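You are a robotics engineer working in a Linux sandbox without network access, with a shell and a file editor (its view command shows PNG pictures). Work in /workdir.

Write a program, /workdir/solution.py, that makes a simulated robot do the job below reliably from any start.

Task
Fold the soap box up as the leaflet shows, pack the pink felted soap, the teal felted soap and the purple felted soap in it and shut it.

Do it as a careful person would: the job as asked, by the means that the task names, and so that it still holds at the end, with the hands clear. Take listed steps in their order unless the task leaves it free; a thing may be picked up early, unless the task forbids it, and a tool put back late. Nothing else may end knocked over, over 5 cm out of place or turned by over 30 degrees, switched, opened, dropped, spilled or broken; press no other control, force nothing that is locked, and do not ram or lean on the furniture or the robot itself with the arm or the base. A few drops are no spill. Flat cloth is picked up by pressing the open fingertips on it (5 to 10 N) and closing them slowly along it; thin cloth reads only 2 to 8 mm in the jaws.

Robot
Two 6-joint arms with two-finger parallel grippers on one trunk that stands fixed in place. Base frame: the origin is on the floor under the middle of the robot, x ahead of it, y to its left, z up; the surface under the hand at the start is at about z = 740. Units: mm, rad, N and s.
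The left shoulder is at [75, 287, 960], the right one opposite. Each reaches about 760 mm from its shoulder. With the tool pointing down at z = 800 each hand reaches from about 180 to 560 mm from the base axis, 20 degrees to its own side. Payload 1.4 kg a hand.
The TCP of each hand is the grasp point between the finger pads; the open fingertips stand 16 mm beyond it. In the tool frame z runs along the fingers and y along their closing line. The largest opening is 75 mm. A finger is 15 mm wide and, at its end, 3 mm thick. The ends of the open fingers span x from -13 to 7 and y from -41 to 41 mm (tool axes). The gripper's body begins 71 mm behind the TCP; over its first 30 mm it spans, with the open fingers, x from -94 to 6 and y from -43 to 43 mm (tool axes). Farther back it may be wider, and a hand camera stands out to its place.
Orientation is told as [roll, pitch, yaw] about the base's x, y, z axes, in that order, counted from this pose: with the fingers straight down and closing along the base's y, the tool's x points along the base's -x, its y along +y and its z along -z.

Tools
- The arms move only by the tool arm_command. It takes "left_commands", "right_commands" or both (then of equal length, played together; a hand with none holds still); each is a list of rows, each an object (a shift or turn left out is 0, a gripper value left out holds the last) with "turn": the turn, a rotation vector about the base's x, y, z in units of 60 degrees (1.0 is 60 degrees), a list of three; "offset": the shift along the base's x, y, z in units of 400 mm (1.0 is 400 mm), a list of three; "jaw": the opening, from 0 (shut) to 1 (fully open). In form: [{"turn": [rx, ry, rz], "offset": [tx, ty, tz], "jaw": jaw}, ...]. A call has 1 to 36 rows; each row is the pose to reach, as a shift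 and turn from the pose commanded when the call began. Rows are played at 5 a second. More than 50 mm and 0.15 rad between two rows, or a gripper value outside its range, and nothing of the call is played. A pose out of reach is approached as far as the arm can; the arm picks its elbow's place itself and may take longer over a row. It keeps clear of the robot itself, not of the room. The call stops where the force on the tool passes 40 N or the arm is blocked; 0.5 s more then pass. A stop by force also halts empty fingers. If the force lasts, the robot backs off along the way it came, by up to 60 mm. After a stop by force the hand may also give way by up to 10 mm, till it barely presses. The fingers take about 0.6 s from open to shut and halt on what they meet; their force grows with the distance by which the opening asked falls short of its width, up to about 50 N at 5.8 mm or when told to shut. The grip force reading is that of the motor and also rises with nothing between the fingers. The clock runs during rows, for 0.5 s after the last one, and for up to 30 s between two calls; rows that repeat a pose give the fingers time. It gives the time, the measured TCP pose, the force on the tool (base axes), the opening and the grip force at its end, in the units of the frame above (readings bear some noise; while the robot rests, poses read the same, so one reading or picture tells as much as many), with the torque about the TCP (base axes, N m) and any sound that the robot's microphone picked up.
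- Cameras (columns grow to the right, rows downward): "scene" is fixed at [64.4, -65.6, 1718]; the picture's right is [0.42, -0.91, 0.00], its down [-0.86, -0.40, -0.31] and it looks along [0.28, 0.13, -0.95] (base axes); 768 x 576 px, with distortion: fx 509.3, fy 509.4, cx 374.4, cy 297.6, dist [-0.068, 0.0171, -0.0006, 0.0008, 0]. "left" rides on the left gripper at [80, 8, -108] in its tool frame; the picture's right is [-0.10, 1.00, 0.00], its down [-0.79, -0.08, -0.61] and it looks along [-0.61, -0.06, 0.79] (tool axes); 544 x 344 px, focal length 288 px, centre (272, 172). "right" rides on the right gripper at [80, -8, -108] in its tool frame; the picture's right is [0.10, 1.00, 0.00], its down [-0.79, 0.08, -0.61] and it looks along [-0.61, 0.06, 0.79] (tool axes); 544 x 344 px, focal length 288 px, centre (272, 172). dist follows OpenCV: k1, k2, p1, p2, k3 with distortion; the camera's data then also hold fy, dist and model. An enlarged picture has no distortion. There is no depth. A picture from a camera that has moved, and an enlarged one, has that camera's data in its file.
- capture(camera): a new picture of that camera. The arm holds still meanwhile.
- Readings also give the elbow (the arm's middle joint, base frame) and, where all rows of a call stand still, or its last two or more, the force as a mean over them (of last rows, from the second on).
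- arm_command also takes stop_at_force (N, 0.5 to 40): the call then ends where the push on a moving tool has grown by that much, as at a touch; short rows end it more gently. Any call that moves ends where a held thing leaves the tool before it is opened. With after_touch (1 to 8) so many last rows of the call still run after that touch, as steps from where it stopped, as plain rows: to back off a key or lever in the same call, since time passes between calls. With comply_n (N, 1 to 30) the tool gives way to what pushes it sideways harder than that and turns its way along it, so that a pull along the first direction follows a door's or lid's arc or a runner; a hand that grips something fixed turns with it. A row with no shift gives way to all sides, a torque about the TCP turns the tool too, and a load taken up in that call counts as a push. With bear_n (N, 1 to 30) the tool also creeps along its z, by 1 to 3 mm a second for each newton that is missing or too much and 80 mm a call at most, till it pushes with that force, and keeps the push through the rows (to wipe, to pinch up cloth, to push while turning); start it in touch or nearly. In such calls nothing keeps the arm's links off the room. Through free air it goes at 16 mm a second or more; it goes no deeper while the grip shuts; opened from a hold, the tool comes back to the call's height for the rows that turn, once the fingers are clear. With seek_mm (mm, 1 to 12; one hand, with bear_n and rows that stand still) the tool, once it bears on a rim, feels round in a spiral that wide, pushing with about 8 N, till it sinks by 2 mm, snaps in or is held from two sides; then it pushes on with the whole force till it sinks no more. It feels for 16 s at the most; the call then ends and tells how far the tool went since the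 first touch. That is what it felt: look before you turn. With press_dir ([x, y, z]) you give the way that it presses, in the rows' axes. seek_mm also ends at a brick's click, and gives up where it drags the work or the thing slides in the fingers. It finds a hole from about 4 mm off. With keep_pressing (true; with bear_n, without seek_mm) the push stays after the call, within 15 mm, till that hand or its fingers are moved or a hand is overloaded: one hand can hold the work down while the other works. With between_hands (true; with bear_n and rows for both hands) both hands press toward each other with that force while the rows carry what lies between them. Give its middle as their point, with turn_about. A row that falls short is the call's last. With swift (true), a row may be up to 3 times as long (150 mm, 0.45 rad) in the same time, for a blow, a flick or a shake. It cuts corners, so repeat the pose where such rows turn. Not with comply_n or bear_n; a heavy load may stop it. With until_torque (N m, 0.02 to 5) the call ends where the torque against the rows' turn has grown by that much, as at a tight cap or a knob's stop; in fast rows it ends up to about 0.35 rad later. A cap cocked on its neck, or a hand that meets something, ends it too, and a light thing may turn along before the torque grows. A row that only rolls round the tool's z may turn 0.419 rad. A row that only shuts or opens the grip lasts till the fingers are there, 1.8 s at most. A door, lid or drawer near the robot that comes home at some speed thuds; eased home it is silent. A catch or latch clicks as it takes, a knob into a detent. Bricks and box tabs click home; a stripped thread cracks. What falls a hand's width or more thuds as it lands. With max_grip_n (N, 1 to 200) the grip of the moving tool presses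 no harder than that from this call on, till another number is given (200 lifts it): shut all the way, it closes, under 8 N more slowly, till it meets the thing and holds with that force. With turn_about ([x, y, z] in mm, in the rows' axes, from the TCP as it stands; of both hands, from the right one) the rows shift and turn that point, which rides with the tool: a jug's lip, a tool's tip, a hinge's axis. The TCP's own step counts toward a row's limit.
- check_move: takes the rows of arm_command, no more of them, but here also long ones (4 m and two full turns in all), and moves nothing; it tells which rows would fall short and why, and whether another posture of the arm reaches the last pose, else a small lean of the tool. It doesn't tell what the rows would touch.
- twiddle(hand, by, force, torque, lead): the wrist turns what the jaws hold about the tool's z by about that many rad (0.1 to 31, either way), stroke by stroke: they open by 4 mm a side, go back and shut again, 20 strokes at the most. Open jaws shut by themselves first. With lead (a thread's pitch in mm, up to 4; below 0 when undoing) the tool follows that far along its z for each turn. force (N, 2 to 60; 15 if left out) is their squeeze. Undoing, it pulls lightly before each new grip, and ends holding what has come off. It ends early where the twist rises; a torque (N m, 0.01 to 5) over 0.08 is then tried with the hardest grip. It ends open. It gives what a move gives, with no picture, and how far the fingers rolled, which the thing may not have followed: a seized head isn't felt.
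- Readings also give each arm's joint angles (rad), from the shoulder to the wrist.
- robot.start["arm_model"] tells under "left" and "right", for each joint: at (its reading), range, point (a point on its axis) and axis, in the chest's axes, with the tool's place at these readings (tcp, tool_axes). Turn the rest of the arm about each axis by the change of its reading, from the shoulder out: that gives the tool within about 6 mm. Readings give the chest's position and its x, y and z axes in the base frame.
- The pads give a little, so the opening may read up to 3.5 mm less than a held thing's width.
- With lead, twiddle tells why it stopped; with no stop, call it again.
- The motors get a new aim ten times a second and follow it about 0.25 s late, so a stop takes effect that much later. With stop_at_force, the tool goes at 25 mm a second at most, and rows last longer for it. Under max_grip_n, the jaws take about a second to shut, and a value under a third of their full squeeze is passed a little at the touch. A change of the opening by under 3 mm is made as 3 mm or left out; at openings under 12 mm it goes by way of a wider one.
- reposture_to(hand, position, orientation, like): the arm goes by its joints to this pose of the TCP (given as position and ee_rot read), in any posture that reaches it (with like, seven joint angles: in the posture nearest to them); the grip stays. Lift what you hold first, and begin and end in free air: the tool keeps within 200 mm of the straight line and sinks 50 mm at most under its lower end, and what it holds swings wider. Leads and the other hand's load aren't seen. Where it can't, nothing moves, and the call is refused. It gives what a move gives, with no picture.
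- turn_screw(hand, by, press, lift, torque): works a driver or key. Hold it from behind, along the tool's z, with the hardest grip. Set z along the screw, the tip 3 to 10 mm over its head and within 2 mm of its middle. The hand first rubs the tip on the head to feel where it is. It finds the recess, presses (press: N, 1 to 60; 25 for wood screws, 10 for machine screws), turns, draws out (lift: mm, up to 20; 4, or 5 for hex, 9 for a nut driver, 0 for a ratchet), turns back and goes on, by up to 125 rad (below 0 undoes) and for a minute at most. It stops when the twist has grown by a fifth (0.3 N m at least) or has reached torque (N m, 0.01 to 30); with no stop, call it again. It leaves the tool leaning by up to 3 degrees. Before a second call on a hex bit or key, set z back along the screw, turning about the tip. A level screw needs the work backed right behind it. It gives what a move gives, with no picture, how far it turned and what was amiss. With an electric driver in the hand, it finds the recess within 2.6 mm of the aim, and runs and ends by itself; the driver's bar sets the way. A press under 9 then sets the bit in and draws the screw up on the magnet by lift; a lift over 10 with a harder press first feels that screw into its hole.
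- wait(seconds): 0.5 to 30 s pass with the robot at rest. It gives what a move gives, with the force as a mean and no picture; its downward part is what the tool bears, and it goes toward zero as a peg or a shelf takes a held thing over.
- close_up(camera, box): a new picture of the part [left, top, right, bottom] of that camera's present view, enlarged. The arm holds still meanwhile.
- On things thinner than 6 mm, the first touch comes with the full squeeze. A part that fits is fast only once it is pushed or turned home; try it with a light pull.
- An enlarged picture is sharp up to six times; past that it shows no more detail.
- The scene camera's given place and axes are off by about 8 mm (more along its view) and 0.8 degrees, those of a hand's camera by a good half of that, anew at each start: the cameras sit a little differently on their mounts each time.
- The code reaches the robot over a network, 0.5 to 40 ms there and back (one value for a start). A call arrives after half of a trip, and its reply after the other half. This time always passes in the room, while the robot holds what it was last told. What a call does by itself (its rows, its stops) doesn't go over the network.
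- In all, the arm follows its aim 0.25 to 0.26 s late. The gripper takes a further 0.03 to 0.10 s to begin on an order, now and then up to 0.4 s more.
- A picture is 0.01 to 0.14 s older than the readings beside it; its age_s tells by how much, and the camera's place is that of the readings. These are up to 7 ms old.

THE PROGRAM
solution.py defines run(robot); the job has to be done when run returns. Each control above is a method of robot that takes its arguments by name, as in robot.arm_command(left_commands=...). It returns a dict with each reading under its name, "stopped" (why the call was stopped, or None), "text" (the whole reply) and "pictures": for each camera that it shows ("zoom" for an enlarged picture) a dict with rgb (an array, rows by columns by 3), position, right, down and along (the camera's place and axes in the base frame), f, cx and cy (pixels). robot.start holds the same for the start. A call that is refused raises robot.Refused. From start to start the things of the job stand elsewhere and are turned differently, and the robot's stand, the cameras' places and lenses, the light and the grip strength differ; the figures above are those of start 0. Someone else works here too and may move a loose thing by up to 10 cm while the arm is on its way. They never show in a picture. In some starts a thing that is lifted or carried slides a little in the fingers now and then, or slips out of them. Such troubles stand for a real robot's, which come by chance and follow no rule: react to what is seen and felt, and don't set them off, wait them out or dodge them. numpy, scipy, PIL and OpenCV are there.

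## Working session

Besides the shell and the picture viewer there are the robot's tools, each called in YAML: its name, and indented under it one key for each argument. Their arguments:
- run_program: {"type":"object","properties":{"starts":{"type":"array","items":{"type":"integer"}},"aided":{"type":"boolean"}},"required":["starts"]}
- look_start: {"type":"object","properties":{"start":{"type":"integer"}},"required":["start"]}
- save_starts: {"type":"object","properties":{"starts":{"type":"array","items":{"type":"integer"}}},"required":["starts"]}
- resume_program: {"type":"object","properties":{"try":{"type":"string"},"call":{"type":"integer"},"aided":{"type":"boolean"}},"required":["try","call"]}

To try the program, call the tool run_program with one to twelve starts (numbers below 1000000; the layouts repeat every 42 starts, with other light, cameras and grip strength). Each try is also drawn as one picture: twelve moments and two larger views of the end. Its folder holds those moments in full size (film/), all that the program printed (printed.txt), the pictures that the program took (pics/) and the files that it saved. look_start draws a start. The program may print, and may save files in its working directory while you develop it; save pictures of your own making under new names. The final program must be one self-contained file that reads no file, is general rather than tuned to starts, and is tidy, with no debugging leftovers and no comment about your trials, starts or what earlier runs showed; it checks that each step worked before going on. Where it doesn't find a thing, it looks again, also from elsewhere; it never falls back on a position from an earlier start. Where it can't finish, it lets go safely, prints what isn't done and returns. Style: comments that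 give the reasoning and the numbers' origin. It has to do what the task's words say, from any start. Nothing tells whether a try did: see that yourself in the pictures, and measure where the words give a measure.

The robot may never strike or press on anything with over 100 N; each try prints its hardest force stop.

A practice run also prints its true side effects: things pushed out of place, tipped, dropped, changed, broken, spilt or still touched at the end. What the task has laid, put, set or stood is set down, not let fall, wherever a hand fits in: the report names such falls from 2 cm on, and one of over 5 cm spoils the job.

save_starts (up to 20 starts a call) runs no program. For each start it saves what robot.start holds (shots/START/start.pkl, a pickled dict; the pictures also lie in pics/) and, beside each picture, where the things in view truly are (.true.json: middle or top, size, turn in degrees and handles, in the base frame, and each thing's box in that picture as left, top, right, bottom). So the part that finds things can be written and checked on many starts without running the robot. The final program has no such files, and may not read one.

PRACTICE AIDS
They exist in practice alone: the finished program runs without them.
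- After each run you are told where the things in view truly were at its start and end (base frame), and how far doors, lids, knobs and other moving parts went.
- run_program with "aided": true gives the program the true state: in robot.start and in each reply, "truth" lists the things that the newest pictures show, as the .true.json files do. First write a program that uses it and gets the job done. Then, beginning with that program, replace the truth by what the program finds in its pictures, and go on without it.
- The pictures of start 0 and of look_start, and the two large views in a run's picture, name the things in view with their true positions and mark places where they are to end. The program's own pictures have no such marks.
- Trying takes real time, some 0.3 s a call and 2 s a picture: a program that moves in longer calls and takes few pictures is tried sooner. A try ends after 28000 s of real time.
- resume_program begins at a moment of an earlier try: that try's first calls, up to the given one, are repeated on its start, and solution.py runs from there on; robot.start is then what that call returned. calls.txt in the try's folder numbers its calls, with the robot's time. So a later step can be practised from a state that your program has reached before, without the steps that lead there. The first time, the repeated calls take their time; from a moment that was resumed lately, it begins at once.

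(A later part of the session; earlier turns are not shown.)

```bash
cd /workdir; cat src/c_find.py src/h_run.py dev.py
```

```text
# ---------------------------------------------------------------- finding things

# Colours as the logarithms of red and of blue over green, after the white balance.
CHROMA = {"bench": (-0.2, -0.12), "card": (0.17, -0.33), "paper": (0.06, -0.1),
          "pink": (0.31, 0.08), "teal": (-0.43, -0.02), "purple": (0.2, 0.32)}
SOAPS = ("pink", "teal", "purple")
SOAP_SIZE = vec(74, 48, 23)
Spot = namedtuple("Spot", "quality xy yaw")


class Map:
    """A view redrawn on the level plane at height z, in cells of `step` mm; rows run along x."""

    def __init__(self, view, centre, half, step, z=TABLE):
        self.eye, self.z, self.step, self.corner = view.p, z, step, vec(*centre) - half
        axes = [np.arange(c, c + 2 * h + 1, step) for c, h in zip(self.corner, half)]
        px = view.project(np.stack(np.meshgrid(*axes, [z], indexing="ij"), -1)[:, :, 0])
        self.seen = view.shows(px)
        rgb = np.log(np.nan_to_num([view.sample(view.rgb[..., k], px) for k in range(3)]) + 2)
        self.distance = {name: np.hypot(rgb[0] - rgb[1] - r, rgb[2] - rgb[1] - b) for name, (r, b) in CHROMA.items()}

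    def likeness(self, colour):
        """1 where this colour is the nearest; 0 where another is or nothing is seen."""
        others = np.min([d for name, d in self.distance.items() if name != colour], 0)
        return np.clip(0.5 + (np.minimum(others, 0.25) - self.distance[colour]) / 0.1, 0, 1) * self.seen

    def shadow(self, x):
        """Where the camera sees these points on the plane."""
        return (self.eye + (x - self.eye) * (self.z - self.eye[2]) / (x[:, 2:] - self.eye[2]))[:, :2]

    def outlines(self, box):
        return [self.shadow(np.c_[PANELS[name][3], np.zeros(len(PANELS[name][3]))] @ R.T + t)
                for name, (R, t) in box.placed().items()]

    def drawn(self, polygons, corner, shape):
        image = np.zeros(shape, np.float32)
        for polygon in polygons:
            cv2.fillPoly(image, [np.rint((polygon - corner)[:, ::-1] / self.step * 8).astype(np.int32)], 1, shift=3)
        return image

    def search(self, colour, yaws, outlines, rim, bench_before=False):
        """The best place for a shape of this colour with a rim (mm) of other colours round it, or of bench before it.

        `outlines` gives the shape's polygons about its origin for a yaw.
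        """
        own = self.likeness(colour).astype(np.float32)
        wrong = 1 - self.likeness("bench").astype(np.float32) if bench_before else own
        ring = cv2.getStructuringElement(cv2.MORPH_ELLIPSE, (2 * int(rim / self.step) + 1,) * 2)
        ring[:len(ring) // 2] *= not bench_before
        best = Spot(-2, None, None)
        for yaw in yaws:
            polygons = outlines(yaw)
            n = int((abs(np.vstack(polygons)).max() + rim) / self.step) + 2
            shape = self.drawn(polygons, -n * self.step, (2 * n + 1,) * 2)
            border = cv2.dilate(shape, ring) - shape
            fit = (cv2.filter2D(own, -1, shape / shape.sum(), borderType=cv2.BORDER_CONSTANT)
                   - cv2.filter2D(wrong, -1, border / border.sum()))
            if fit.max() > best.quality:
                best = Spot(fit.max(), self.corner + self.step * vec(*np.unravel_index(fit.argmax(), fit.shape)), yaw)
        return best


def bench_map(view):
    return Map(view, (480, 100), (380, 640), 4)


def rectangle(low, high, yaw):
    corners = vec(low, (high[0], low[1]), high, (low[0], high[1]))
    return corners @ turn(EZ, yaw)[:2, :2].T


def find_box(view, box):
    """Searches the bench for the card, folded as `box` is."""
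    bench = bench_map(view)
    return bench.search("card", range(-180, 180, 3),
                        lambda yaw: [outline - box.xy for outline in bench.outlines(Box(box.xy, yaw, box.angles))], 14)


def free_bench(view, box):
    """The x of the bench's near edge, and a function that tells how far points are from other things on it."""
    bench = bench_map(view)
    green = cv2.medianBlur((bench.likeness("bench") > 0.5).astype(np.uint8), 5) > 0
    # Where the edge is hidden, green begins later; it runs along y.
    first = [column.argmax() for column in green.T[100:250] if column.any()]
    edge = bench.corner[0] + bench.step * np.percentile(first, 30)
    free = green | (cv2.dilate(bench.drawn(bench.outlines(box), bench.corner, green.shape), np.ones((7, 7))) > 0)
    free[:int((edge + 50 - bench.corner[0]) / bench.step)] |= ~bench.seen[:int((edge + 50 - bench.corner[0]) / bench.step)]
    free[:int((edge + 16 - bench.corner[0]) / bench.step)] = True
    distance = cv2.distanceTransform(cv2.medianBlur(free.astype(np.uint8), 5), cv2.DIST_L2, 3) * bench.step
    return edge, lambda x: map_coordinates(distance, ((x[:, :2] - bench.corner) / bench.step).T, order=1, mode="nearest")


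def find_leaflet(view):
    """Finds the middle of the leaflet's foot: a strip of paper 420 mm long with bench before it."""
    return Map(view, (680, 140), (240, 500), 4).search(
        "paper", range(-16, 17, 2), lambda yaw: [rectangle((0, -210), (16, 210), yaw)], 24, bench_before=True)


def leaflet_spheres(spot):
    """The leaflet is 297 mm high and its top leans back by 65 mm."""
    x = vec(*itertools.product(np.linspace(0, 1, 15), np.linspace(-215, 215, 21)))
    x = np.c_[65 * x[:, 0], x[:, 1], 297 * x[:, 0]] @ turn(EZ, spot.yaw).T + [*spot.xy, TABLE]
    return np.c_[x, np.full(len(x), 8)]


def find_soap(view, colour, z, near=None):
    """Searches for a soap whose middle is at height z: on all the bench, or within 120 mm of `near`."""
    ring = np.array([(x * a, y * b) for x, y in ((37, 12), (34, 20), (26, 24)) for a in (-1, 1) for b in (-1, 1)])
    # It is rounded like a pebble: widest at half height.
    pebble = np.vstack([np.c_[ring * k, np.full(len(ring), h)] for k, h in ((1, -3), (1, 3), (0.85, 10))])

    def search(area, at, yaws):
        def outlines(yaw):
            points = area.shadow(pebble @ turn(EZ, yaw).T + [*at, z]) - at
            return [cv2.convexHull(points.astype(np.float32))[:, 0]]

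        return area.search(colour, yaws, outlines, 8)

    area = Map(view, (480, -80), (380, 560), 4, z) if near is None else Map(view, near, (160, 160), 4, z)
    rough = search(area, area.corner + vec(*area.seen.shape) * 2, range(0, 180, 15))
    return search(Map(view, rough.xy, (60, 60), 1, z), rough.xy, rough.yaw + np.arange(-20, 21, 2.5))


# ---------------------------------------------------------------- the job

def locate_box(rig):
    """Searches all the bench for the box, with the arms out of the way."""
    rig.park()
    try:
        return rig.observe(mm=25)
    except Mishap:
        spot = find_box(rig.look("scene"), rig.box)
    log('find_box', *spot)  #D
    if spot.quality < 0.5:
        raise Mishap("the box is not to be seen")
    rig.belief.put(Box(spot.xy, spot.yaw, rig.box.angles))
    rig.observe(mm=30, deg=6)


def survey(rig):
    """Finds the blank and the leaflet, and calibrates each arm by three looks at the blank."""
    rig.belief = Belief()
    rig.park()
    view = rig.look("scene")
    leaflet, blank = find_leaflet(view), find_box(view, rig.box)
    log('survey', *leaflet, *blank)  #D
    if blank.quality < 0.5:
        raise Mishap("the blank is not to be seen")
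    if leaflet.quality > 0.6:
        rig.fixtures = leaflet_spheres(leaflet)
    rig.belief.put(Box(blank.xy, blank.yaw))
    rig.observe(mm=30, deg=6)
    for hand in HANDS:
        poses = viewpoints(rig, hand, rig.box.world([0, 0, 0]))
        for share in (0.03, 0.5, 0.97):
            rig.travel(hand, poses[int(share * len(poses))], jaw=75)
            view = rig.look(hand)
            tips = finger_tips(view)
            if share < 0.5 and tips is not None:
                rig.belief.learn_mount(view, tips)
            rig.belief = rig.belief.fitted([view], reaches=(24, 16, 10, 6, 4, 3, 3))
            found, total = agreement(rig.box, [view])
            log(' calibrate', hand, found, total, np.degrees(rig.belief.offsets(hand)), rig.box.xy)  #D
            if found < 0.55 * total:
                raise Mishap("the blank is not where it was")
        rig.park(hand)
    view = rig.overview()
    found, total = agreement(rig.box, [view])
    log(' check', found, total)  #D
    if found < 0.55 * total:
        raise Mishap("the blank has been moved")
    view = rig.look("scene")
    leaflet, rig.edge = find_leaflet(view), free_bench(view, rig.box)[0]
    log(' edge', rig.edge, *leaflet)  #D
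    if leaflet.quality > 0.6:
        rig.fixtures = leaflet_spheres(leaflet)


def back_off(rig):
    """Lets go of the card and takes both hands out of the way, as far as that can be done."""
    rig.holding.clear()
    for hand in HANDS:
        if rig.pose(hand).x[2] < TABLE + 230:
            with contextlib.suppress(Mishap, rig.robot.Refused):
                rig.move(hand, rig.pose(hand))
                draw_out(rig, hand, min(rig.opening(hand) + 16, 75), 45, 20)
    for hand in HANDS * 2:
        with contextlib.suppress(Mishap, rig.robot.Refused):
            rig.park(hand)


def persist(rig, step, *arguments):
    """Does a step; after a mishap it backs off, finds the box again and goes on from what it sees."""
    for attempt in range(5):
        try:
            if attempt and step is not survey:
                locate_box(rig)
            return step(rig, *arguments)
        except (Mishap, rig.robot.Refused) as mishap:
            reason = mishap
            log('MISHAP', rig.robot.n, str(mishap)[:200])  #D
            back_off(rig)
    raise GiveUp(reason)


STEPS = [("finding the blank", survey),
         *((f"the {side} side wall", fold_upright, side) for side in ("near", "far")),
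         *((f"the {side} {end} ear", fold_ear, f"{side} {end} ear") for end in ("front", "back") for side in ("far", "near")),
         ("the front wall", fold_front),
         ("the back wall", fold_back),
         *((f"the {side} wing", fold_upright, side + " wing") for side in ("near", "far")),
         ("the flap", fold_flap),
         ("packing the soaps", pack),
         ("shutting the lid", shut)]


def run(robot):
    return dev_run(robot, globals())  #D
    rig = Rig(robot)
    for done, (_, *step) in enumerate(STEPS):
        try:
            persist(rig, *step)
        except GiveUp as reason:
            print(f"Stopped because {reason}. Not done: {', '.join(name for name, *_ in STEPS[done:])}.")
            return
    back_off(rig)
    print("The box is folded, packed and shut.")
import pickle,time,sys,traceback
import numpy as np,cv2
np.set_printoptions(precision=1,suppress=True,linewidth=200)
from card import NAMES as _N
TN={'soap box '+v:k.replace('F',' front ear').replace('B',' back ear').replace('W',' wing') for k,v in _N.items()}
class D: out=None;last={};n=0;t0=time.process_time()
def log(*a):
    if D.out is None: D.out=open('log.txt','w')
    print(*[round(float(x),1) if isinstance(x,(float,np.floating)) else x for x in a],file=D.out,flush=True)
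class Spy:
    """logs odd texts, counts calls, keeps truth"""
    def __init__(s,r,n=0): s._r=r;s.n=n;s.start=r.start;s.T={};s.Refused=r.Refused;s.note(r.start)
    def note(s,d):
        s.new={t['name']:t for t in d.get('truth',[])};s.T.update(s.new)
    def __getattr__(s,k):
        def f(**kw):
            d=getattr(s._r,k)(**kw);s.n+=1
            if k in('capture','close_up'): s.note(d)
            else:
                x=[l[:200].replace('; the commanded pose is now the measured one','') for l in d['text'].split('\n') if not l.startswith(('left_','right_','chest','t:','stops so far','left joints allow','right joints allow'))]
                if x and k=='arm_command': log('  TEXT',s.n,x)
            return d
        return f
short=lambda k:''.join(w[0] for w in k.split()).upper() if ' ' in k else k
def true_angles(rig): return {TN[k]:t['now'] for k,t in rig.robot.T.items() if k in TN}
def truth(rig,tag='',cam=None):
    if cam and rig.robot.T: rig.robot.capture(camera=cam)
    b=rig.robot.T.get('soap box');a=true_angles(rig);ch={k:v for k,v in a.items() if abs(v-D.last.get(k,0))>1.5};D.last.update(ch)
    log(rig.robot.n,tag,'(%d %d %d%s)'%(*b['centre'][:2],b['yaw'],' tilt %d'%b['tilt'] if b.get('tilt') else '') if b else '',' '.join(f'{short(k)}={v:.0f}' for k,v in ch.items()))
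def pack_view(v):
    d={k:x for k,x in v.__dict__.items() if k not in('tan','light')};d['rgb']=cv2.imencode('.png',np.clip(v.rgb,0,255).astype(np.uint8))[1];d['covered']=cv2.imencode('.png',v.covered)[1];return d
def unpack(d,View):
    v=View.__new__(View);v.__dict__.update(d);s=v.rgb=cv2.imdecode(d['rgb'],1).astype(np.float32);v.covered=cv2.imdecode(d['covered'],0)
    v.tan=s[...,0]-s[...,1];v.light=s[...,0]+s[...,1]+8;return v
def seen(rig,views,new,ratio):
    b=new.box;T=true_angles(rig);U=[n for c in rig.unsure for n in c]
    pickle.dump(([pack_view(v) for v in views],rig.belief.__dict__,dict(rig.unsure),T,rig.robot.T.get('soap box')),open(f'v{rig.robot.n:04d}.pkl','wb'))
    odd=' '.join('!%s=%.0f'%(short(k),b.angles[k]) for k in T if abs(T[k]-b.angles[k])>6 and k not in U)
    truth(rig,'  seen %.0f %.0f %.0f %s %s %.2f |'%(*b.xy,b.yaw,' '.join('%s=%.0f'%(short(k),b.angles[k]) for k in U),odd,ratio))
class Box_: pass
def keep(rig,name):
    d={k:v for k,v in rig.__dict__.items() if k!='robot'};d['reading']={k:v for k,v in rig.reading.items() if k!='pictures'}
    class P(pickle.Pickler):
        def persistent_id(s,o): return o.__name__ if isinstance(o,type) and o.__module__==type(rig).__module__ else None
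    P(open(name+'.pkl','wb')).dump((d,rig.robot.n));log('KEEP',name,'call',rig.robot.n,'cpu %d'%(time.process_time()-D.t0))
def restore(robot,path,G):
    class U(pickle.Unpickler):
        def persistent_load(s,k): return G[k]
    d,n=U(open('/workdir/runs/'+path+'.pkl','rb')).load();rig=G['Rig'].__new__(G['Rig']);rig.__dict__.update(d);rig.robot=Spy(robot,n);return rig
def offline(path,G):
    D.out=sys.stdout;return restore(type('R',(),{'start':{},'Refused':0}),path,G)
def overlay(G,box,view,name,s=2):
    im=cv2.resize(np.clip(view.rgb,0,255).astype(np.uint8),None,fx=s,fy=s,interpolation=cv2.INTER_CUBIC)
    _,_,px,_,backed=G['visible_edges'](box,view)
    for p,b in zip(px,backed): cv2.circle(im,tuple(int(round(x)) for x in (p+.5)*s-.5),1,(0,80,255) if b else (255,0,0),-1)
    cv2.imwrite(name,im[...,::-1])
def dev_run(robot,G):
    import json,os
    cfg=json.load(open('/workdir/cfg.json'));first=0
    if 'resume' in cfg:
        rig=restore(robot,cfg['resume'],G);first=cfg['step']
        if 'code' in cfg: exec(open('/workdir/'+cfg['code']).read(),G|{'rig':rig})
    else: rig=G['Rig'](Spy(robot))
    for k,(name,*step) in enumerate(G['STEPS']):
        if k<first or k>cfg.get('last',99): continue
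        log('STEP',k,name)
        try: G['persist'](rig,*step)
        except G['GiveUp'] as e: log('GIVEUP',e);return
        except Exception: log('CRASH',traceback.format_exc()[-900:]);return
        keep(rig,'s%d'%k)
    if 'last' not in cfg: G['back_off'](rig);rig.wait(5);truth(rig,'END','scene');log('DONE t',rig.reading['t'])
```

```bash
cd /workdir; cat src/d_move.py
```

```text
# ---------------------------------------------------------------- moving

# N m per radian by which a joint falls short of its command, and the degrees that friction eats.
STIFFNESS = vec(76, 76, 76, 9, 9, 9)
FRICTION = np.radians([0.25, 0.6, 0.5, 0.3, 0.25, 0.25])
TIP = 16.0
OTHER = dict(zip(HANDS, HANDS[::-1]))


def beads(a, b, radius, count):
    return [[*(vec(*a) + (vec(*b) - a) * f), radius] for f in np.linspace(0, 1, count)]


@functools.cache
def link_spheres(hand, opening):
    y = opening / 2
    tool = beads([-20, 0, -115], [80, -8 * SIDE[hand], -108], 10, 6)
    tool += [[90, -8 * SIDE[hand], -120, 22], [-80, 0, -110, 20]]
    for x in (-12, -44, -78):
        tool += beads([x, -28, -82], [x, 28, -82], 21, 3) + beads([x, -y - 10, -62], [x, y + 10, -62], 19, 2)
    for k in (-1, 1):
        tool += [[-3, k * (y + 1), 8, 8], [-5, k * (y + 3), -10, 11], [-8, k * (y + 6), -32, 15],
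                 [-32, k * (y + 6), -35, 16]]
    return [np.array(shape) for shape in (
        beads([0, 0, 0], [0, 0, 264], 42, 6),
        beads([0, 0, 0], [50, 0, 60], 48, 2) + beads([60, 0, 60], [215, 0, 60], 36, 5),
        beads([0, 0, 0], [35, 0, 0], 44, 2) + beads([62, 0, -40], [80, 0, -76], 42, 2),
        beads([0, 0, 0], [0, 0, -60], 38, 3), tool)]


def arm_spheres(hand, q, opening=75):
    """Spheres (x, y, z, radius) that fill an arm; from the 14th on the hand, the last eight its fingers."""
    shapes = link_spheres(hand, round(opening))
    spheres = np.vstack(shapes)
    spheres[:, :3] = np.vstack([s[:, :3] @ R.T + p for s, (p, R) in zip(shapes, links(hand, q)[1:])])
    return spheres


def body_room(spheres):
    """Distance of wrist and hand from where the controller stops them before the robot's own body."""
    s = spheres[13:]
    return (s[:, 0] - s[:, 3] - np.where(s[:, 2] - s[:, 3] < 880, 160, 135)).min()


def gap(a, b):
    """Least distance between two sets of spheres."""
    return (cdist(a[:, :3], b[:, :3]) - a[:, 3:] - b[:, 3]).min(initial=1000)


def panel_grid(name):
    corners = np.array(PANELS[name][3], float)
    axes = [np.linspace(lo + 0.5, hi - 0.5, int((hi - lo) / 14) + 2) for lo, hi in zip(corners.min(0), corners.max(0))]
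    grid = np.array(list(itertools.product(*axes)))
    grid = np.vstack([grid[inside(corners, grid)], corners])
    return np.c_[grid, np.full(len(grid), CARD / 2)]


PANEL_GRIDS = {name: panel_grid(name) for name in NAMES}


def card_points(box, names=NAMES):
    placed = box.placed()
    return np.vstack([PANEL_GRIDS[n] @ placed[n][0].T + placed[n][1] for n in names])


def card_spheres(box, without=None):
    """The raised parts of the card as small spheres, without a panel and what hangs on it."""
    x = card_points(box, [name for name in NAMES if without not in lineage(name)])
    x = x[x[:, 2] > TABLE + 6]
    return np.c_[x, np.full(len(x), 2.0)]


class Pose:
    """The tool point `at` lies at x, with tool axes R, and pushes with `force`; all in the base frame."""

    def __init__(self, x, R, at=(0, 0, TIP), force=(0, 0, 0)):
        self.x, self.R, self.at, self.force = vec(*x), R, vec(*at), vec(*force)

    def shifted(self, by, force=(0, 0, 0)):
        return Pose(self.x + by, self.R, self.at, force)

    def withdrawn(self, back, up=0):
        return self.shifted(EZ * up - self.R[:, 2] * back)

    def pushing(self, force=(0, 0, 0)):
        return Pose(self.x, self.R, self.at, force)

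    def toward(self, other, f):
        start = self.x + self.R @ (other.at - self.at)
        return Pose(start + (other.x - start) * f, rot(rotvec(other.R @ self.R.T) * f) @ self.R, other.at,
                    self.force + (other.force - self.force) * f)

    def joints(self, hand):
        return inverse(hand, self.x - self.R @ self.at, self.R)

    def command(self, hand):
        """The joints are springs: aiming past the pose by torque over stiffness gives the force."""
        q = self.joints(hand)
        if q is None:
            raise Mishap("a pose is out of reach")
        return q + jacobian(hand, q, self.x)[:3].T @ self.force / 1000 / STIFFNESS if self.force.any() else q


class Rig:
    """The robot, moved in true places: the belief's joint offsets are taken out of every command."""

    def __init__(self, robot):
        self.robot, self.reading, self.belief = robot, robot.start, Belief()
        self.sent, self.asked, self.lead, self.goal = {}, {}, {}, {}
        self.holding, self.unsure, self.seated, self.gains, self.heard, self.fresh = {}, {}, {}, {}, "", None
        self.jaw = {h: self.opening(h) for h in HANDS}
        # Until the leaflet is found, it is taken to stand as near as it can without touching the blank.
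        self.fixtures, self.edge = leaflet_spheres(Spot(0, (550, 200), 0)), None
        self.resume()
        self.scene = self.view("scene", robot.start["pictures"]["scene"])
        self.parks = {h: self.parking(h) for h in HANDS}

    @property
    def box(self):
        return self.belief.box

    def parking(self, hand):
        """Joint angles with the arm swung aside, as little as leaves the bench in the scene camera's sight."""
        bench = self.scene.project(vec(*itertools.product(range(220, 700, 30), range(-380, 560, 30), [TABLE])))

        def aside(swing):
            R = turn(EZ, -swing * SIDE[hand])
            return inverse(hand, shoulder(hand) + R @ [230, 0, 40], R @ DOWN)

        def cost(swing):
            self.scene.cover(arm_spheres(hand, aside(swing)))
            return (~self.scene.shows(bench)).sum() + swing / 5

        return aside(min((52, 80, 105, 130), key=cost))

    def resume(self):
        """Rows count from the last command, which a stop replaces: an absolute move makes it known again."""
        for h in HANDS:
            q = self.read_joints(h)
            p, R = self.sent[h] = forward(h, q)
            self.reading = self.robot.reposture_to(
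                hand=h, position=p.tolist(), orientation=Rotation.from_matrix(R @ DOWN).as_euler("xyz").tolist(),
                like=np.insert(q, 2, 0).tolist())
            self.asked[h], self.lead[h] = q, np.zeros(6)
            self.goal[h] = Pose(*forward(h, self.aimed(h)), at=(0, 0, 0))

    def read_joints(self, hand):
        return np.array(self.reading[hand + "_joint angles"])[[0, 1, 3, 4, 5, 6]]

    def aimed(self, hand):
        return self.asked[hand] + self.belief.offsets(hand)

    def flex(self, hand):
        """Under load the links give by a further 8 % of what the motors give, which no reading shows."""
        return 0.08 * (self.read_joints(hand) - self.asked[hand])

    def joints(self, hand):
        return self.read_joints(hand) + self.belief.offsets(hand) + self.flex(hand)

    def pose(self, hand, at=(0, 0, TIP)):
        p, R = forward(hand, self.joints(hand))
        return Pose(p + R @ at, R, at)

    def push(self, hand, at):
        """The force at a tool point that would explain how far it has stayed behind its command."""
        q = self.joints(hand)
        J = jacobian(hand, q, self.pose(hand, at).x)[:3]
        return 1000 * np.linalg.solve(J / STIFFNESS @ J.T, J @ (self.aimed(hand) - q))

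    def opening(self, hand):
        return self.reading[hand + "_gripper_width"]

    def spheres(self, hand):
        return arm_spheres(hand, self.joints(hand), self.opening(hand))

    def view(self, camera, picture):
        if camera not in self.gains:
            self.gains[camera] = white_balance(picture)
        arm = (self.read_joints(camera), self.flex(camera)) if camera in HANDS else ()
        view = View(picture, camera, self.gains[camera], *arm)
        view.correct(self.belief.state)
        view.cover(np.vstack([self.spheres(h) for h in HANDS]))
        return view

    def look(self, camera):
        return self.view(camera, self.robot.capture(camera=camera)["pictures"][camera])

    def overview(self):
        """The scene camera's picture, enlarged round the card."""
        self.scene.correct(self.belief.state)
        px = self.scene.project(card_points(self.box))
        part = np.clip([px.min(0) - 18, px.max(0) + 18], 0, self.scene.tan.shape[::-1]).astype(int)
        return self.view("scene", self.robot.close_up(camera="scene", box=part.ravel().tolist())["pictures"]["zoom"])

    def observe(self, *hands, mm=20, deg=5):
        """Finds the box again, and the creases that are `unsure`, with the scene camera and these hands'."""
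        views = [self.overview(), *map(self.look, hands)]
        belief = self.belief.followed(views, self.unsure, mm, deg)
        found, total = agreement(belief.box, views)
        seen(self, views, belief, found / (total + 1))  #D
        if found < 0.5 * total + 10:
            raise Mishap("the box is not as expected")
        self.belief, self.unsure = belief, {}

    def play(self, paths, jaws=None, again=3, **options):
        """Plays rows of true joint angles for one or both hands, and of openings."""
        jaws, rows, last, self.fresh = jaws or {}, [], {h: self.aimed(h) for h in paths}, None
        for i, ends in enumerate(zip(*paths.values())):
            ends, count = dict(zip(paths, ends)), 1
            # Rows of 38 mm and 0.11 rad at the most, so that with the lead they stay in 50 mm and 0.15 rad.
            for h in paths:
                fine = [forward(h, q) for q in np.linspace(last[h], ends[h], 5)]
                for (p0, R0), (p1, R1) in zip(fine, fine[1:]):
                    size = max(np.linalg.norm(p1 - p0) / 38, np.linalg.norm(rotvec(R1 @ R0.T)) / 0.11)
                    count = max(count, int(4 * size) + 1)
            rows += [({h: last[h] + (ends[h] - last[h]) * (k + 1) / count for h in paths}, {h: jaws[h][i] for h in jaws})
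                     for k in range(count)]
            last = ends
        for first in range(0, len(rows), 36):
            call = {}
            for h in paths:
                p0, R0 = self.sent[h]
                call[h + "_commands"] = []
                for joints, jaw in rows[first:first + 36]:
                    p, R = self.sent[h] = self.command(h, joints[h])
                    row = {"offset": ((p - p0) / 400).tolist(), "turn": (rotvec(R @ R0.T) / (np.pi / 3)).tolist()}
                    call[h + "_commands"].append(row | ({"jaw": float(np.clip(jaw[h] / 75, 0, 1))} if h in jaw else {}))
            trouble = self.send(**call, **options)
            if trouble:
                # A panel that turns between the fingers counts as a thing that has left them: go on from there.
                slip = re.search(r"row (\d+).*left the tool", trouble)
                if not (slip and again):
                    raise Mishap("a move was cut short")
                rest = rows[min(first + int(slip.group(1)), len(rows)) - 1:]
                return self.play({h: [r[0][h] for r in rest] for h in paths},
                                 {h: [r[1][h] for r in rest] for h in jaws}, again - 1, **options)

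    def send(self, **call):
        """Makes a call; returns its text if it was cut short."""
        self.reading = self.robot.arm_command(**call)
        text = self.reading["text"]
        self.heard += "".join(re.findall("heard:.*", text))
        if self.reading["stopped"] or "out of reach" in text:
            self.resume()
            return text

    def command(self, hand, q):
        """The tool pose to ask for. A joint stays behind by its friction, so the command leads by that much."""
        lead = self.lead[hand]
        self.lead[hand] = lead + np.clip(2 * (q - self.aimed(hand)), np.minimum(-FRICTION - lead, 0),
                                         np.maximum(FRICTION - lead, 0))
        order = np.clip(q - self.belief.offsets(hand) + self.lead[hand], Q_MIN + 0.01, Q_MAX - 0.01)
        self.asked[hand] = order - self.lead[hand]
        return forward(hand, order)

    def follow(self, hand, steps, jaws=None):
        """Plays one row for each pose and opening.

        If the other hand holds the card down, it answers most of every level push with the opposite one.
        """
        paths, hold = {hand: steps}, self.holding.get(OTHER[hand])
        if hold:
            paths[OTHER[hand]] = [hold.pushing(hold.force - step.force * [0.7, 0.7, 0]) for step in steps]
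        if jaws is not None:
            self.jaw[hand] = jaws[-1]
        self.together(paths, None if jaws is None else {hand: jaws})

    def together(self, paths, jaws=None):
        self.play({h: [step.command(h) for step in steps] for h, steps in paths.items()}, jaws)
        self.goal |= {h: steps[-1] for h, steps in paths.items()}

    def move(self, hand, *poses, speed=12, rate=4, jaw=None):
        """Straight moves through the poses, at most `speed` mm and `rate` degrees a row."""
        steps = []
        for start, pose in zip((self.goal[hand], *poses), poses):
            (p0, R0), (p1, R1) = forward(hand, start.command(hand)), forward(hand, pose.command(hand))
            turned = np.degrees(np.linalg.norm(rotvec(R1 @ R0.T)))
            count = int(max(np.linalg.norm(p1 - p0) / speed, turned / rate)) + 1
            steps += [start.toward(pose, (k + 1) / count) for k in range(count)]
        self.follow(hand, steps, None if jaw is None else np.linspace(self.jaw[hand], jaw, len(steps) + 1)[1:])

    def grip(self, hand, opening, force=200, rows=3):
        """Works the fingers alone and returns their opening."""
        self.jaw[hand] = opening = float(np.clip(opening, 0, 75))
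        self.send(**{hand + "_commands": [{"jaw": opening / 75}] * rows}, max_grip_n=force)
        return self.opening(hand)

    def wait(self, seconds):
        self.reading = self.robot.wait(seconds=seconds)

    def settle(self, hand, within=0.8):
        """In free air: adds to the command what the joints have fallen short by."""
        goal = self.goal[hand]
        for _ in range(4):
            if np.linalg.norm(self.pose(hand, goal.at).x - goal.x) < within:
                return
            short = self.aimed(hand) - self.joints(hand)
            self.lead[hand] = np.clip(self.lead[hand] + short, -3 * FRICTION, 3 * FRICTION)
            self.play({hand: [self.aimed(hand)]})

    def clearance(self, hand, q, obstacles, opening=75):
        """Distance of an arm from the robot's trunk, the obstacles and a floor as high as the soaps and baskets."""
        s = arm_spheres(hand, q, opening)
        low = s[13:][s[13:, 2] - s[13:, 3] < 900]
        return min((s[:, 2] - s[:, 3]).min() - TABLE - 35, (low[:, 0] - low[:, 3]).min(initial=1000) - 130,
                   gap(s, obstacles))

    def obstacles(self, hand, carrying=False):
        """A soap stands out from the fingers, so with one the card counts as thicker."""
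        return np.vstack([self.fixtures, card_spheres(self.box) + [0, 0, 0, 14 * carrying],
                          self.spheres(OTHER[hand]) + [0, 0, 0, 12]])

    def park(self, *hands):
        for hand in hands or HANDS:
            if abs(self.aimed(hand) - self.parks[hand]).max() > 0.2:
                self.travel(hand, self.parks[hand])

    def travel(self, hand, target, jaw=None, carrying=False):
        """Goes by the joints to a pose or joint angles, round whatever is in the way; there it sets the opening."""
        end = target.joints(hand) if isinstance(target, Pose) else target
        if joint_room(end) < 0:
            raise Mishap("a pose is out of reach")
        obstacles, dice = self.obstacles(hand, carrying), np.random.default_rng(0)

        def room(q):
            return self.clearance(hand, q, obstacles, self.opening(hand)) if joint_room(q) >= 0 else -1000

        def shifted(q, by, back=0):
            p, R = forward(hand, q)
            return inverse(hand, p + by - R[:, 2] * back, R)

        def way_out(q):
            """Small steps from a tight place, each the one that gains the most room."""
            way = [q]
            while room(q) < 24 and len(way) < 14:
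                q = max([shifted(q, EZ * 10), shifted(q, 0, 10), *(q + dice.normal(0, 0.018, (30, 6)))], key=room)
                if room(q) <= room(way[-1]):
                    break
                way.append(q)
            return way

        first, last = way_out(np.clip(self.joints(hand), Q_MIN, Q_MAX)), way_out(end)[::-1]
        a, b = first[-1], last[0]
        need = min(20, room(a) - 4, room(b) - 4)

        def free(a, b):
            return all(room(q) >= need for q in np.linspace(a, b, int(abs(b - a).max() / 0.05) + 2)[1:-1])

        def routes():
            yield []
            for height in (40, 90, 150):
                yield [shifted(a, EZ * height), shifted(b, EZ * height)]
            for k in range(600):
                up = [shifted(q, EZ * dice.uniform(0, 120) + dice.normal(0, 25, 3), dice.uniform(0, 60)) for q in (a, b)]
                middle = (a + b) / 2 + dice.normal(0, 0.35, 6) - [0, 0.3, 0, 0, 0, 0] if k % 8 else self.parks[hand]
                yield [up[0] if k % 3 else a, middle, up[1] if k % 5 else b]

        for route in routes():
            stops = [a, *route, b]
            if all(joint_room(q) > 0.03 and room(q) >= need for q in route) and all(map(free, stops, stops[1:])):
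                break
        else:
            raise Mishap("there is no free way for the " + hand + " arm")
        path, jaws = [*first[1:], *route, *last], None
        if jaw is not None and abs(jaw - self.jaw[hand]) > 1:
            jaws = {hand: [self.jaw[hand]] * len(path) + [jaw] * 3}
            path, self.jaw[hand] = path + [end] * 3, jaw
        self.play({hand: path}, jaws)
        self.goal[hand] = target if isinstance(target, Pose) else Pose(*forward(hand, end), at=(0, 0, 0))
```

```bash
cd /workdir; cat src/e_plan.py; sed -n 1,250p src/f_fold.py
```

```text
# ---------------------------------------------------------------- choosing the arms' places

ENOUGH = 12
Plan = namedtuple("Plan", "margin hand site partners")


def ease(hand, poses, obstacles, opening=75, floor=0):
    """How well an arm can take these poses: the least of its margins, each scaled to millimetres."""
    joints = [pose.joints(hand) for pose in poses]
    if min(map(joint_room, joints)) < 0:
        return -1000, None
    margins, shapes = [], []
    for pose, q in zip(poses, joints):
        loaded, s = pose.command(hand), arm_spheres(hand, q, opening)
        # A straight elbow (its reading under 0.4) has neither reach nor stiffness to spare.
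        margins += [200 * (min(joint_room(loaded), joint_room(q), q[2] - 0.4) - 0.03),
                    body_room(arm_spheres(hand, loaded, opening) if pose.force.any() else s),
                    (s[:-8, 2] - s[:-8, 3]).min() - TABLE - floor, gap(s[:-8], obstacles)]
        shapes.append(s)
    return min(margins), shapes


def choose(options, poses, obstacles, opening=75, partners=(), floor=0):
    """The best of the options (cost, hand, site), judged by the `poses` that a site asks for.

    All of the hand but its fingers has to stay `floor` mm above the table.
    """
    best, top = Plan(-1000, None, None, ()), -1000
    for cost, hand, site in sorted(options, key=lambda option: option[0]):
        if ENOUGH - cost <= top:
            break
        margin, shapes = ease(hand, poses(site), obstacles, opening, floor)
        helpers = []
        for partner in partners:
            if margin - cost > max(top, -30):
                room, press = partner.beside(shapes)
                margin = min(margin, room)
                helpers.append(press)
        if len(helpers) == len(partners) and min(margin, ENOUGH) - cost > top:
            best, top = Plan(margin, hand, site, helpers), min(margin, ENOUGH) - cost
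    return best


def feasible(plan, what):
    log('plan', what, plan.margin, plan.hand, *[{k: round(float(v)) for k, v in vars(s).items() if np.isscalar(v) and not isinstance(v, str)} for s in (plan.site, *plan.partners) if s])  #D
    if plan.margin < -6:
        raise Mishap("the arms have no room for " + what)
    return plan


def viewpoints(rig, hand, target):
    """Poses that show a place to the hand's camera from 300 mm, in the order of the wrist's roll."""
    obstacles, found = rig.obstacles(hand), []
    for tilt, way, spin in np.random.default_rng(0).uniform(0, [40, 360, 360], (700, 3)):
        R = aim(level(way) * sin(tilt) - EZ * cos(tilt), level(spin))
        sight = R @ [-0.61, 0, 0.79]
        pose = Pose(target - 300 * sight, R, (80, 0, -108))
        q = pose.joints(hand)
        if sight[2] < -0.75 and joint_room(q) > 0.15 and rig.clearance(hand, q, obstacles) > 40:
            found.append((q[5] * SIDE[hand], pose))
    return [pose for _, pose in sorted(found, key=lambda pair: pair[0])]


def lowest_corner(R):
    """A fingertip is 14 mm wide: of a leaning one, only a corner touches."""
    return -7 * np.sign(round(R[2, 0], 1))


class Press:
    """Fingertips that press down on a spot of the box. The hand tilts toward `away`; it closes along `spin`."""

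    def __init__(self, spot, tilt, away, spin):
        self.spot, self.tilt, self.away, self.spin = spot, tilt, away, spin

    def axes(self, box):
        return box.R @ aim(-EZ * cos(self.tilt) - level(self.away) * sin(self.tilt), level(self.spin))

    def pose(self, box, press=0, up=0, pull=0):
        R = self.axes(box)
        return Pose(box.world(self.spot) + EZ * up, R, (lowest_corner(R), 0, TIP), pull - EZ * press)


def presses(spots, tilts, aways):
    return [Press(*way) for way in itertools.product(spots, tilts, aways, range(0, 360, 30))]


class Partner:
    """Ways for the other hand to press meanwhile; each is worked out only when it is asked for."""

    def __init__(self, hand, box, fixtures, spots, tilts, aways, press=18, during=slice(None)):
        self.hand, self.box, self.press, self.during = hand, box, press, during
        self.obstacles, self.known = np.vstack([fixtures, card_spheres(box)]), {}
        self.ways = presses(spots, tilts, aways)

    def beside(self, shapes):
        """The margin and the way that suit best beside the working arm."""
        best, worker = (-1000, None), np.vstack(shapes[self.during])
        for way in self.ways:
            if way not in self.known:
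                poses = [way.pose(self.box, self.press), way.pose(self.box, 0, 50)]
                margin, own = ease(self.hand, poses, self.obstacles, 0)
                if own and way.spot[2] < WALL:
                    margin = min(margin, gap(own[0][-8:], self.obstacles) + ENOUGH)
                self.known[way] = margin, own
            margin, own = self.known[way]
            if margin > best[0]:
                best = max(best, (min(margin, gap(own[0], worker) - 10), way), key=lambda pair: pair[0])
                if best[0] >= ENOUGH:
                    break
        return best


def base_holder(hand, box, fixtures, floor=1.5):
    """The left hand holds the base at its back, leaning to the left; the right one the other way round."""
    s = -SIDE[hand]
    return Partner(hand, box, fixtures, [(u, 30 * s, floor) for u in (0, -35, 35)], (30, 42, 18),
                   (90 * s, 60 * s, 120 * s))


class Hinge:
    """Poses astride a crease whose parent lies on the table, `along` mm from the box's middle.

    Places and forces are told as (inward of the crease, up). The hand's top rolls inward; it may lean
    along the crease, and `flip` tells which finger is the inner one.
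    """

    def __init__(self, name, along, flip, lean=0):
        _, point, axis, _ = PANELS[name]
        self.name, self.along, self.flip, self.lean = name, along, flip, lean
        self.axis = vec(*axis, 0)
        self.out = np.cross(EZ, self.axis)
        self.origin = vec(*point, 0) + abs(self.axis) * along

    def end(self):
        """The panel that has the free edge, and that edge's distance from the crease in the flat blank."""
        steps = np.arange(0.25, 60, 0.5)
        line = (self.origin + steps[:, None] * self.out)[:, :2]
        return max(((n, steps[inside(PANELS[n][3], line)].max(initial=0) + 0.25) for n in NAMES), key=lambda e: e[1])

    def place(self, x):
        """Inward and up for a point in box coordinates."""
        return vec((self.origin - x) @ self.out, x[2])

    def edge(self, box):
        """How far out the free edge stands, and at what angle."""
        name, width = self.end
        inward, up = self.place(box.point(name, *(self.origin + self.out * width)[:2]))
        return -inward, np.degrees(np.arctan2(up - CARD / 2, -inward))

    def tip(self, box, place, roll, opening=0, finger=-1, force=(0, 0), lean=None):
        """The inner (-1) or the outer (1) fingertip is at this place and pushes with this force."""
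        R = box.R @ turn(self.axis, roll) @ turn(self.out, self.lean if lean is None else lean)
        R = R @ aim(-EZ, self.out * self.flip)
        return Pose(box.world(self.origin - self.out * place[0] + EZ * place[1]), R,
                    (lowest_corner(R), finger * self.flip * opening / 2, TIP),
                    EZ * force[1] - box.R @ self.out * force[0])

    def pose(self, box, inward, up, roll, opening, press=0, share=0, shove=0):
        """The inner fingertip is at this place; the outer one bears this `share` of the press."""
        pose = self.tip(box, (inward, up), roll, opening, -1, (shove, -press))
        aside = EY * self.flip * opening * share
        return Pose(pose.x + pose.R @ aside, pose.R, pose.at + aside, pose.force)

    def above(self, box):
        return self.pose(box, 30, 110, -3, 75)

    def felt(self, rig, hand, finger=-1):
        """Where a fingertip really is."""
        return self.place(rig.box.local(rig.pose(hand, (0, finger * self.flip * rig.opening(hand) / 2, TIP)).x))


def hinges(name, hands, alongs=(0,), leans=(0, 15, -15, 28, -28)):
    return [(abs(lean) / 5 + abs(along - alongs[0]) / 15 + (flip < 0) / 2, hand, Hinge(name, along, flip, lean))
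            for hand, along, flip, lean in itertools.product(hands, alongs, (1, -1), leans)]


def heading(angle):
    """Inward and up along a panel that has risen by this angle."""
    return vec(-cos(angle), sin(angle))


# ---------------------------------------------------------------- what all steps share

def hover(rig, hand, pose):
    """Brings one hand over its work and the other out of sight, and looks; not again if it has just done so."""
    goal = rig.goal[hand]
    if rig.fresh != hand or np.linalg.norm(goal.x - pose.x) > 25 or np.linalg.norm(rotvec(goal.R @ pose.R.T)) > 0.2:
        rig.park(OTHER[hand])
        rig.travel(hand, pose, jaw=75)
        rig.observe(hand)
        rig.fresh = hand


def draw_out(rig, hand, opening=None, back=30, up=25):
    """Opens the fingers, takes the load off the arm and draws them out."""
    rig.holding.pop(hand, None)
    if opening is not None:
        rig.grip(hand, opening)
    here = rig.pose(hand)
    rig.move(hand, here, here.withdrawn(back, up), speed=15)


def hold_down(rig, hand, way, press=18):
    """The blank weighs less than its creases push with: the other hand has to keep it on the table."""
    box = rig.box
    rig.travel(hand, way.pose(box, up=50), jaw=0)
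    rig.move(hand, way.pose(box, up=8))
    rig.settle(hand)
    rig.move(hand, way.pose(box), way.pose(box, 4), way.pose(box, press), speed=5)
    rig.holding[hand] = rig.goal[hand]


def pinch(rig, hand):
    """Shuts the fingers on the card, which then reads 2 mm thick."""
    if not 0.8 < rig.grip(hand, 0, rows=5) < 8:
        raise Mishap("the fingers have missed the card")


def between(low, high):
    return np.arange(low, high + 1, 3.0)


# ---------------------------------------------------------------- making room

def overhang(box, edge):
    """How far the base or the lid comes nearer than 15 mm to the bench's edge; fingers press there."""
    return edge + 15 - box.world([(-HALF, -HALF, 0), (-HALF, HALF, 0), (-82, 240, 0), (0, 297, 0)])[:, 0].min()


def part_way(a, b, f):
    return Box(a.xy + (b.xy - a.xy) * f, a.yaw + (b.yaw - a.yaw) * f, a.angles)


def slide(rig, target):
    """Both hands press on the card and slide it: it takes 0.37 of the press, and fingers hold on it up to 0.7."""
    box, press, ways = rig.box, 10, {}
    obstacles = np.vstack([rig.fixtures, card_spheres(box), card_spheres(target)])
    for hand, v in (("right", -20), ("left", 215)):
        aways = [-SIDE[hand] * away for away in (90, 135, 180, 45)]
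        options = [(way.tilt / 8 + abs(way.spot[0]) / 20, hand, way)
                   for way in presses([(u, v, 1.5) for u in (0, -35, 35)], (12, 24, 36), aways)]
        ways[hand] = feasible(choose(options, lambda way: [way.pose(b, *how) for b in (box, target) for how in (
            (0, 60), (press, 0, 0.37 * press * unit(way.pose(target).x - way.pose(box).x + 1e-3)))], obstacles, 0),
            "sliding the box").site
    hover(rig, "left", ways["left"].pose(box, up=110))
    box = rig.box
    for hand, way in ways.items():
        hold_down(rig, hand, way, press)
    rig.holding.clear()
    shifts = {hand: way.pose(target).x - way.pose(box).x for hand, way in ways.items()}
    count = int(max(map(np.linalg.norm, shifts.values())) / 6) + 2
    shares, pulls = np.r_[[0] * 4, np.linspace(0, 1, count), [1] * 6], np.r_[0.25, 0.5, 0.75, [1] * (count + 3), 0.7, 0.4, 0.1, 0]
    rig.together({hand: [way.pose(part_way(box, target, f), press, 0, pull * 0.37 * press * shifts[hand]
                                  / max(np.linalg.norm(shifts[hand]), 15)) for f, pull in zip(shares, pulls)]
                  for hand, way in ways.items()})
    right, left = (rig.pose(hand, rig.goal[hand].at).x for hand in ways)
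    along, line = vec(*ways["left"].spot) - ways["right"].spot, left - right
    yaw = np.degrees(np.arctan2(line[1], line[0]) - np.arctan2(along[1], along[0]))
    rig.belief.put(Box((right - turn(EZ, yaw) @ ways["right"].spot)[:2], yaw, box.angles))
    log('slid', rig.box.xy, rig.box.yaw, 'for', target.xy, target.yaw)  #D
    for hand in ways:
        draw_out(rig, hand, back=40)
    rig.park()
    rig.observe(mm=25)


def make_room(rig, margin):
    """Slides the box to a free place where the arms have room for a step, if they have none here."""
    for _ in range(2):
        box = rig.box
        best, top = None, min(margin(box, rig.fixtures), 6 - overhang(box, rig.edge))
        if top > 0:
            return
        rig.park()
        rig.observe()
        box, room = rig.box, free_bench(rig.look("scene"), rig.box)[1]
        least = min(room(card_points(box)).min() - 4, 22)
        # Both arms work best on a box that lies square, a little to the left.
        places = sorted(itertools.product(range(340, 500, 15), range(20, 290, 30), range(-24, 25, 6)),
                        key=lambda p: np.linalg.norm((vec(*p) - [385, 130, -4]) / [1, 2, 0.3]))
        tried = 0
        for place in (Box(p[:2], p[2], box.angles) for p in places):
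            if overhang(place, rig.edge) > 0 or room(card_points(place)).min() < 22:
                continue
            if min(room(card_points(part_way(box, place, f))).min() for f in (0.25, 0.5, 0.75)) >= least:
                tried += 1
                if (found := margin(place, rig.fixtures)) > top + 3:
                    best, top = place, found
                if top > 6 or tried > 30:
                    break
        log('room', tried, top, least, best and (best.xy, best.yaw))  #D
        if best is None:
            return
        slide(rig, best)


# ---------------------------------------------------------------- folding a panel up from the table

ALONGS = {"near": (0, -40, 40), "far": (0, -40, 40), "near wing": (215, 200, 230), "far wing": (215, 200, 230)}


def prise(rig, hand, hinge):
    """One fingertip presses beside the crease; the other catches the free edge, and the hand rolls it up.

    The edge slips off at 35 to 50 degrees, so each stroke gains some 8 degrees.
    """
    box = rig.box
    reach = hinge.edge(box)[0]
    wide, near, tight = reach + 17, reach + 5, reach + 2
    rig.move(hand, hinge.pose(box, 10, 9, -3, wide), speed=10, jaw=wide)
    rig.settle(hand)
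    rig.move(hand, *(hinge.pose(box, 10, 1.5, -3, wide, press, 0.15) for press in (0, 4)), speed=4)
    rig.grip(hand, near, rows=2)
    rig.move(hand, hinge.pose(box, 4, 1.5, -3, near, 4, 0.15), hinge.pose(box, 4, 1.5, -3, near, 16, 0.15, 2), speed=5)
    rig.grip(hand, reach - 1)
    rig.move(hand, hinge.pose(box, 2, 1.5, 35, tight, 16, 0, 2), rate=2, speed=8)
    rig.wait(3)
    rig.move(hand, hinge.pose(box, 2, 1.5, 20, tight, 5), hinge.pose(box, 2, 3, 20, tight), rate=5)
    draw_out(rig, hand, reach + 13)


def stand_up(rig, hand, hinge):
    """Closes on a prised panel close to its crease, which stands it up; returns how high the tips then are."""
    box = rig.box
    opening = hinge.edge(box)[0] + 18
    rig.move(hand, hinge.pose(box, 10, 9, -5, opening), speed=10, jaw=opening)
    rig.settle(hand)
    rig.move(hand, hinge.pose(box, 9, 3, -5, opening, 2), speed=4)
    pinch(rig, hand)
    return float(np.clip(hinge.felt(rig, hand)[1], 4, 40))


def bend(rig, hand, hinge, height, roll):
    """Rolls a pinched panel over its crease, holds it there and brings it back upright."""
    def at(angle, press=2.5):
        return hinge.pose(rig.box, height * sin(angle) + 1.4 * cos(angle), height * cos(angle), angle, 2.5, press)

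    rig.move(hand, *map(at, np.linspace(0, roll, 4)), speed=8)
    rig.wait(4)
    rig.move(hand, at(roll / 2, 2), at(0, 1), rate=6)


def overbend(rig, hand, hinge):
    bend(rig, hand, hinge, stand_up(rig, hand, hinge), 38)
    draw_out(rig, hand, 56)


def flatten(rig, hand, hinge, goal):
    """One fingertip presses well inside the crease; the other draws the panel in and rolls it down.

    The fingers give, so the panel gets some 20 degrees less far than `goal`.
    """
    box, roll, press = rig.box, 32, 16
    inward = min(hinge.end[1] + 8, 65 - hinge.edge(box)[0])
    rig.move(hand, hinge.pose(box, inward, hinge.end[1] + 15, 4, 75), hinge.pose(box, inward, 9, 4, 75), speed=10)
    rig.settle(hand)
    rig.move(hand, *(hinge.pose(box, inward, 1.5, 4, 75, f) for f in (0, 4, press)), speed=4)
    rig.move(hand, hinge.pose(box, inward, 1.5, roll, 75, press, 0, 3), rate=3)
    # At this opening the outer tip has the panel 42 degrees off the base. The jaws take steps of 3 mm.
    narrow = inward * sin(42) / sin(42 + roll) - 2
    jaws = np.r_[np.linspace(75, narrow, int((75 - narrow) / 3.05) + 1), narrow, narrow]
    rig.follow(hand, [hinge.pose(box, inward, 1.5, roll, w + 2, press, np.interp(w, [narrow, 60], [0.3, 0]), 3)
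                      for w in jaws[1:]], jaws[:-1])
    radius = np.hypot(inward - narrow * cos(roll), narrow * sin(roll))
    low = np.degrees(np.arcsin(radius * sin(180 - goal) / narrow))
    rig.move(hand, hinge.pose(box, radius * cos(180 - goal) + narrow * cos(low), 1.5, low, narrow, press + 2, 0.65), rate=2)
    rig.wait(8)
    truth(rig, 'flat', hand)  #D
    rig.move(hand, hinge.pose(box, inward + 3, 1.5, roll, narrow, press, 0.3), rate=3)
    jaws = np.linspace(narrow, 75, 9)[1:]
    rig.follow(hand, [hinge.pose(box, inward + 3, 1.5, roll, w, press / 2) for w in jaws], jaws)
    rig.move(hand, hinge.pose(box, inward + 3, 3, 15, 75))
    draw_out(rig, hand)


# The arguments of Hinge.pose at both ends of each stroke.
EXTREMES = {prise: [(10, 1, -3, 64, 16, 0.15, 2), (2, 1, 35, 50, 16, 0, 2)],
            overbend: [(10, 2, -3, 64, 3), (8, 8, 38, 0, 2.5)],
            flatten: [(48, 2, 4, 75, 16), (48, 2, 32, 75, 16, 0, 3)]}


def plan_stroke(box, fixtures, name, stroke):
    def poses(hinge):
        return [hinge.pose(box, *extreme) for extreme in EXTREMES[stroke]] + [hinge.above(box)]

    return choose(hinges(name, HANDS, ALONGS.get(name, (0,))), poses, np.vstack([fixtures, card_spheres(box, name)]))


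def work_panel(rig, name, stroke, *arguments):
    """Looks, makes one stroke and looks at what it has done."""
    make_room(rig, lambda box, fixtures: plan_stroke(box, fixtures, name, stroke).margin)
    _, hand, hinge, _ = feasible(plan_stroke(rig.box, rig.fixtures, name, stroke), "the " + name)
    hover(rig, hand, hinge.above(rig.box))
    angle = rig.box.angles[name]
    rig.unsure[name,] = between(angle - 3, angle + 24 if stroke is prise else 105)
    for ear in (name + " front ear", name + " back ear"):
        # The ears of a flattened wall meet the card below and are bent outward.
        if ear in PANELS and stroke is flatten:
            rig.unsure[ear,] = between(-45, 9)
    stroke(rig, hand, hinge, *arguments)
    hover(rig, hand, hinge.above(rig.box))


def prise_up(rig, name, angle):
    """Prises until the panel's edge stands high enough for a finger to get under it."""
    for _ in range(4):
        if rig.box.angles[name] < angle:
            work_panel(rig, name, prise)


def fold_upright(rig, name):
    """Makes a side wall or a wing stay at a right angle."""
    prise_up(rig, name, 25)
    if rig.box.angles[name] < 55:
        work_panel(rig, name, overbend)
    for goal in (172, 178, 184):
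        if 45 < rig.box.angles[name] < 86:
            work_panel(rig, name, flatten, goal)
    if rig.box.angles[name] < 83:
        raise Mishap("the " + name + " panel does not stay up")


# ---------------------------------------------------------------- the ears

class Sweep(Press):
    """Shut fingertips, 28 mm above the table, push an ear round at 40 mm from its crease."""

    def __init__(self, name, tilt, away, spin):
        self.far, self.back = 1 if "far" in name else -1, 1 if "back" in name else -1
```

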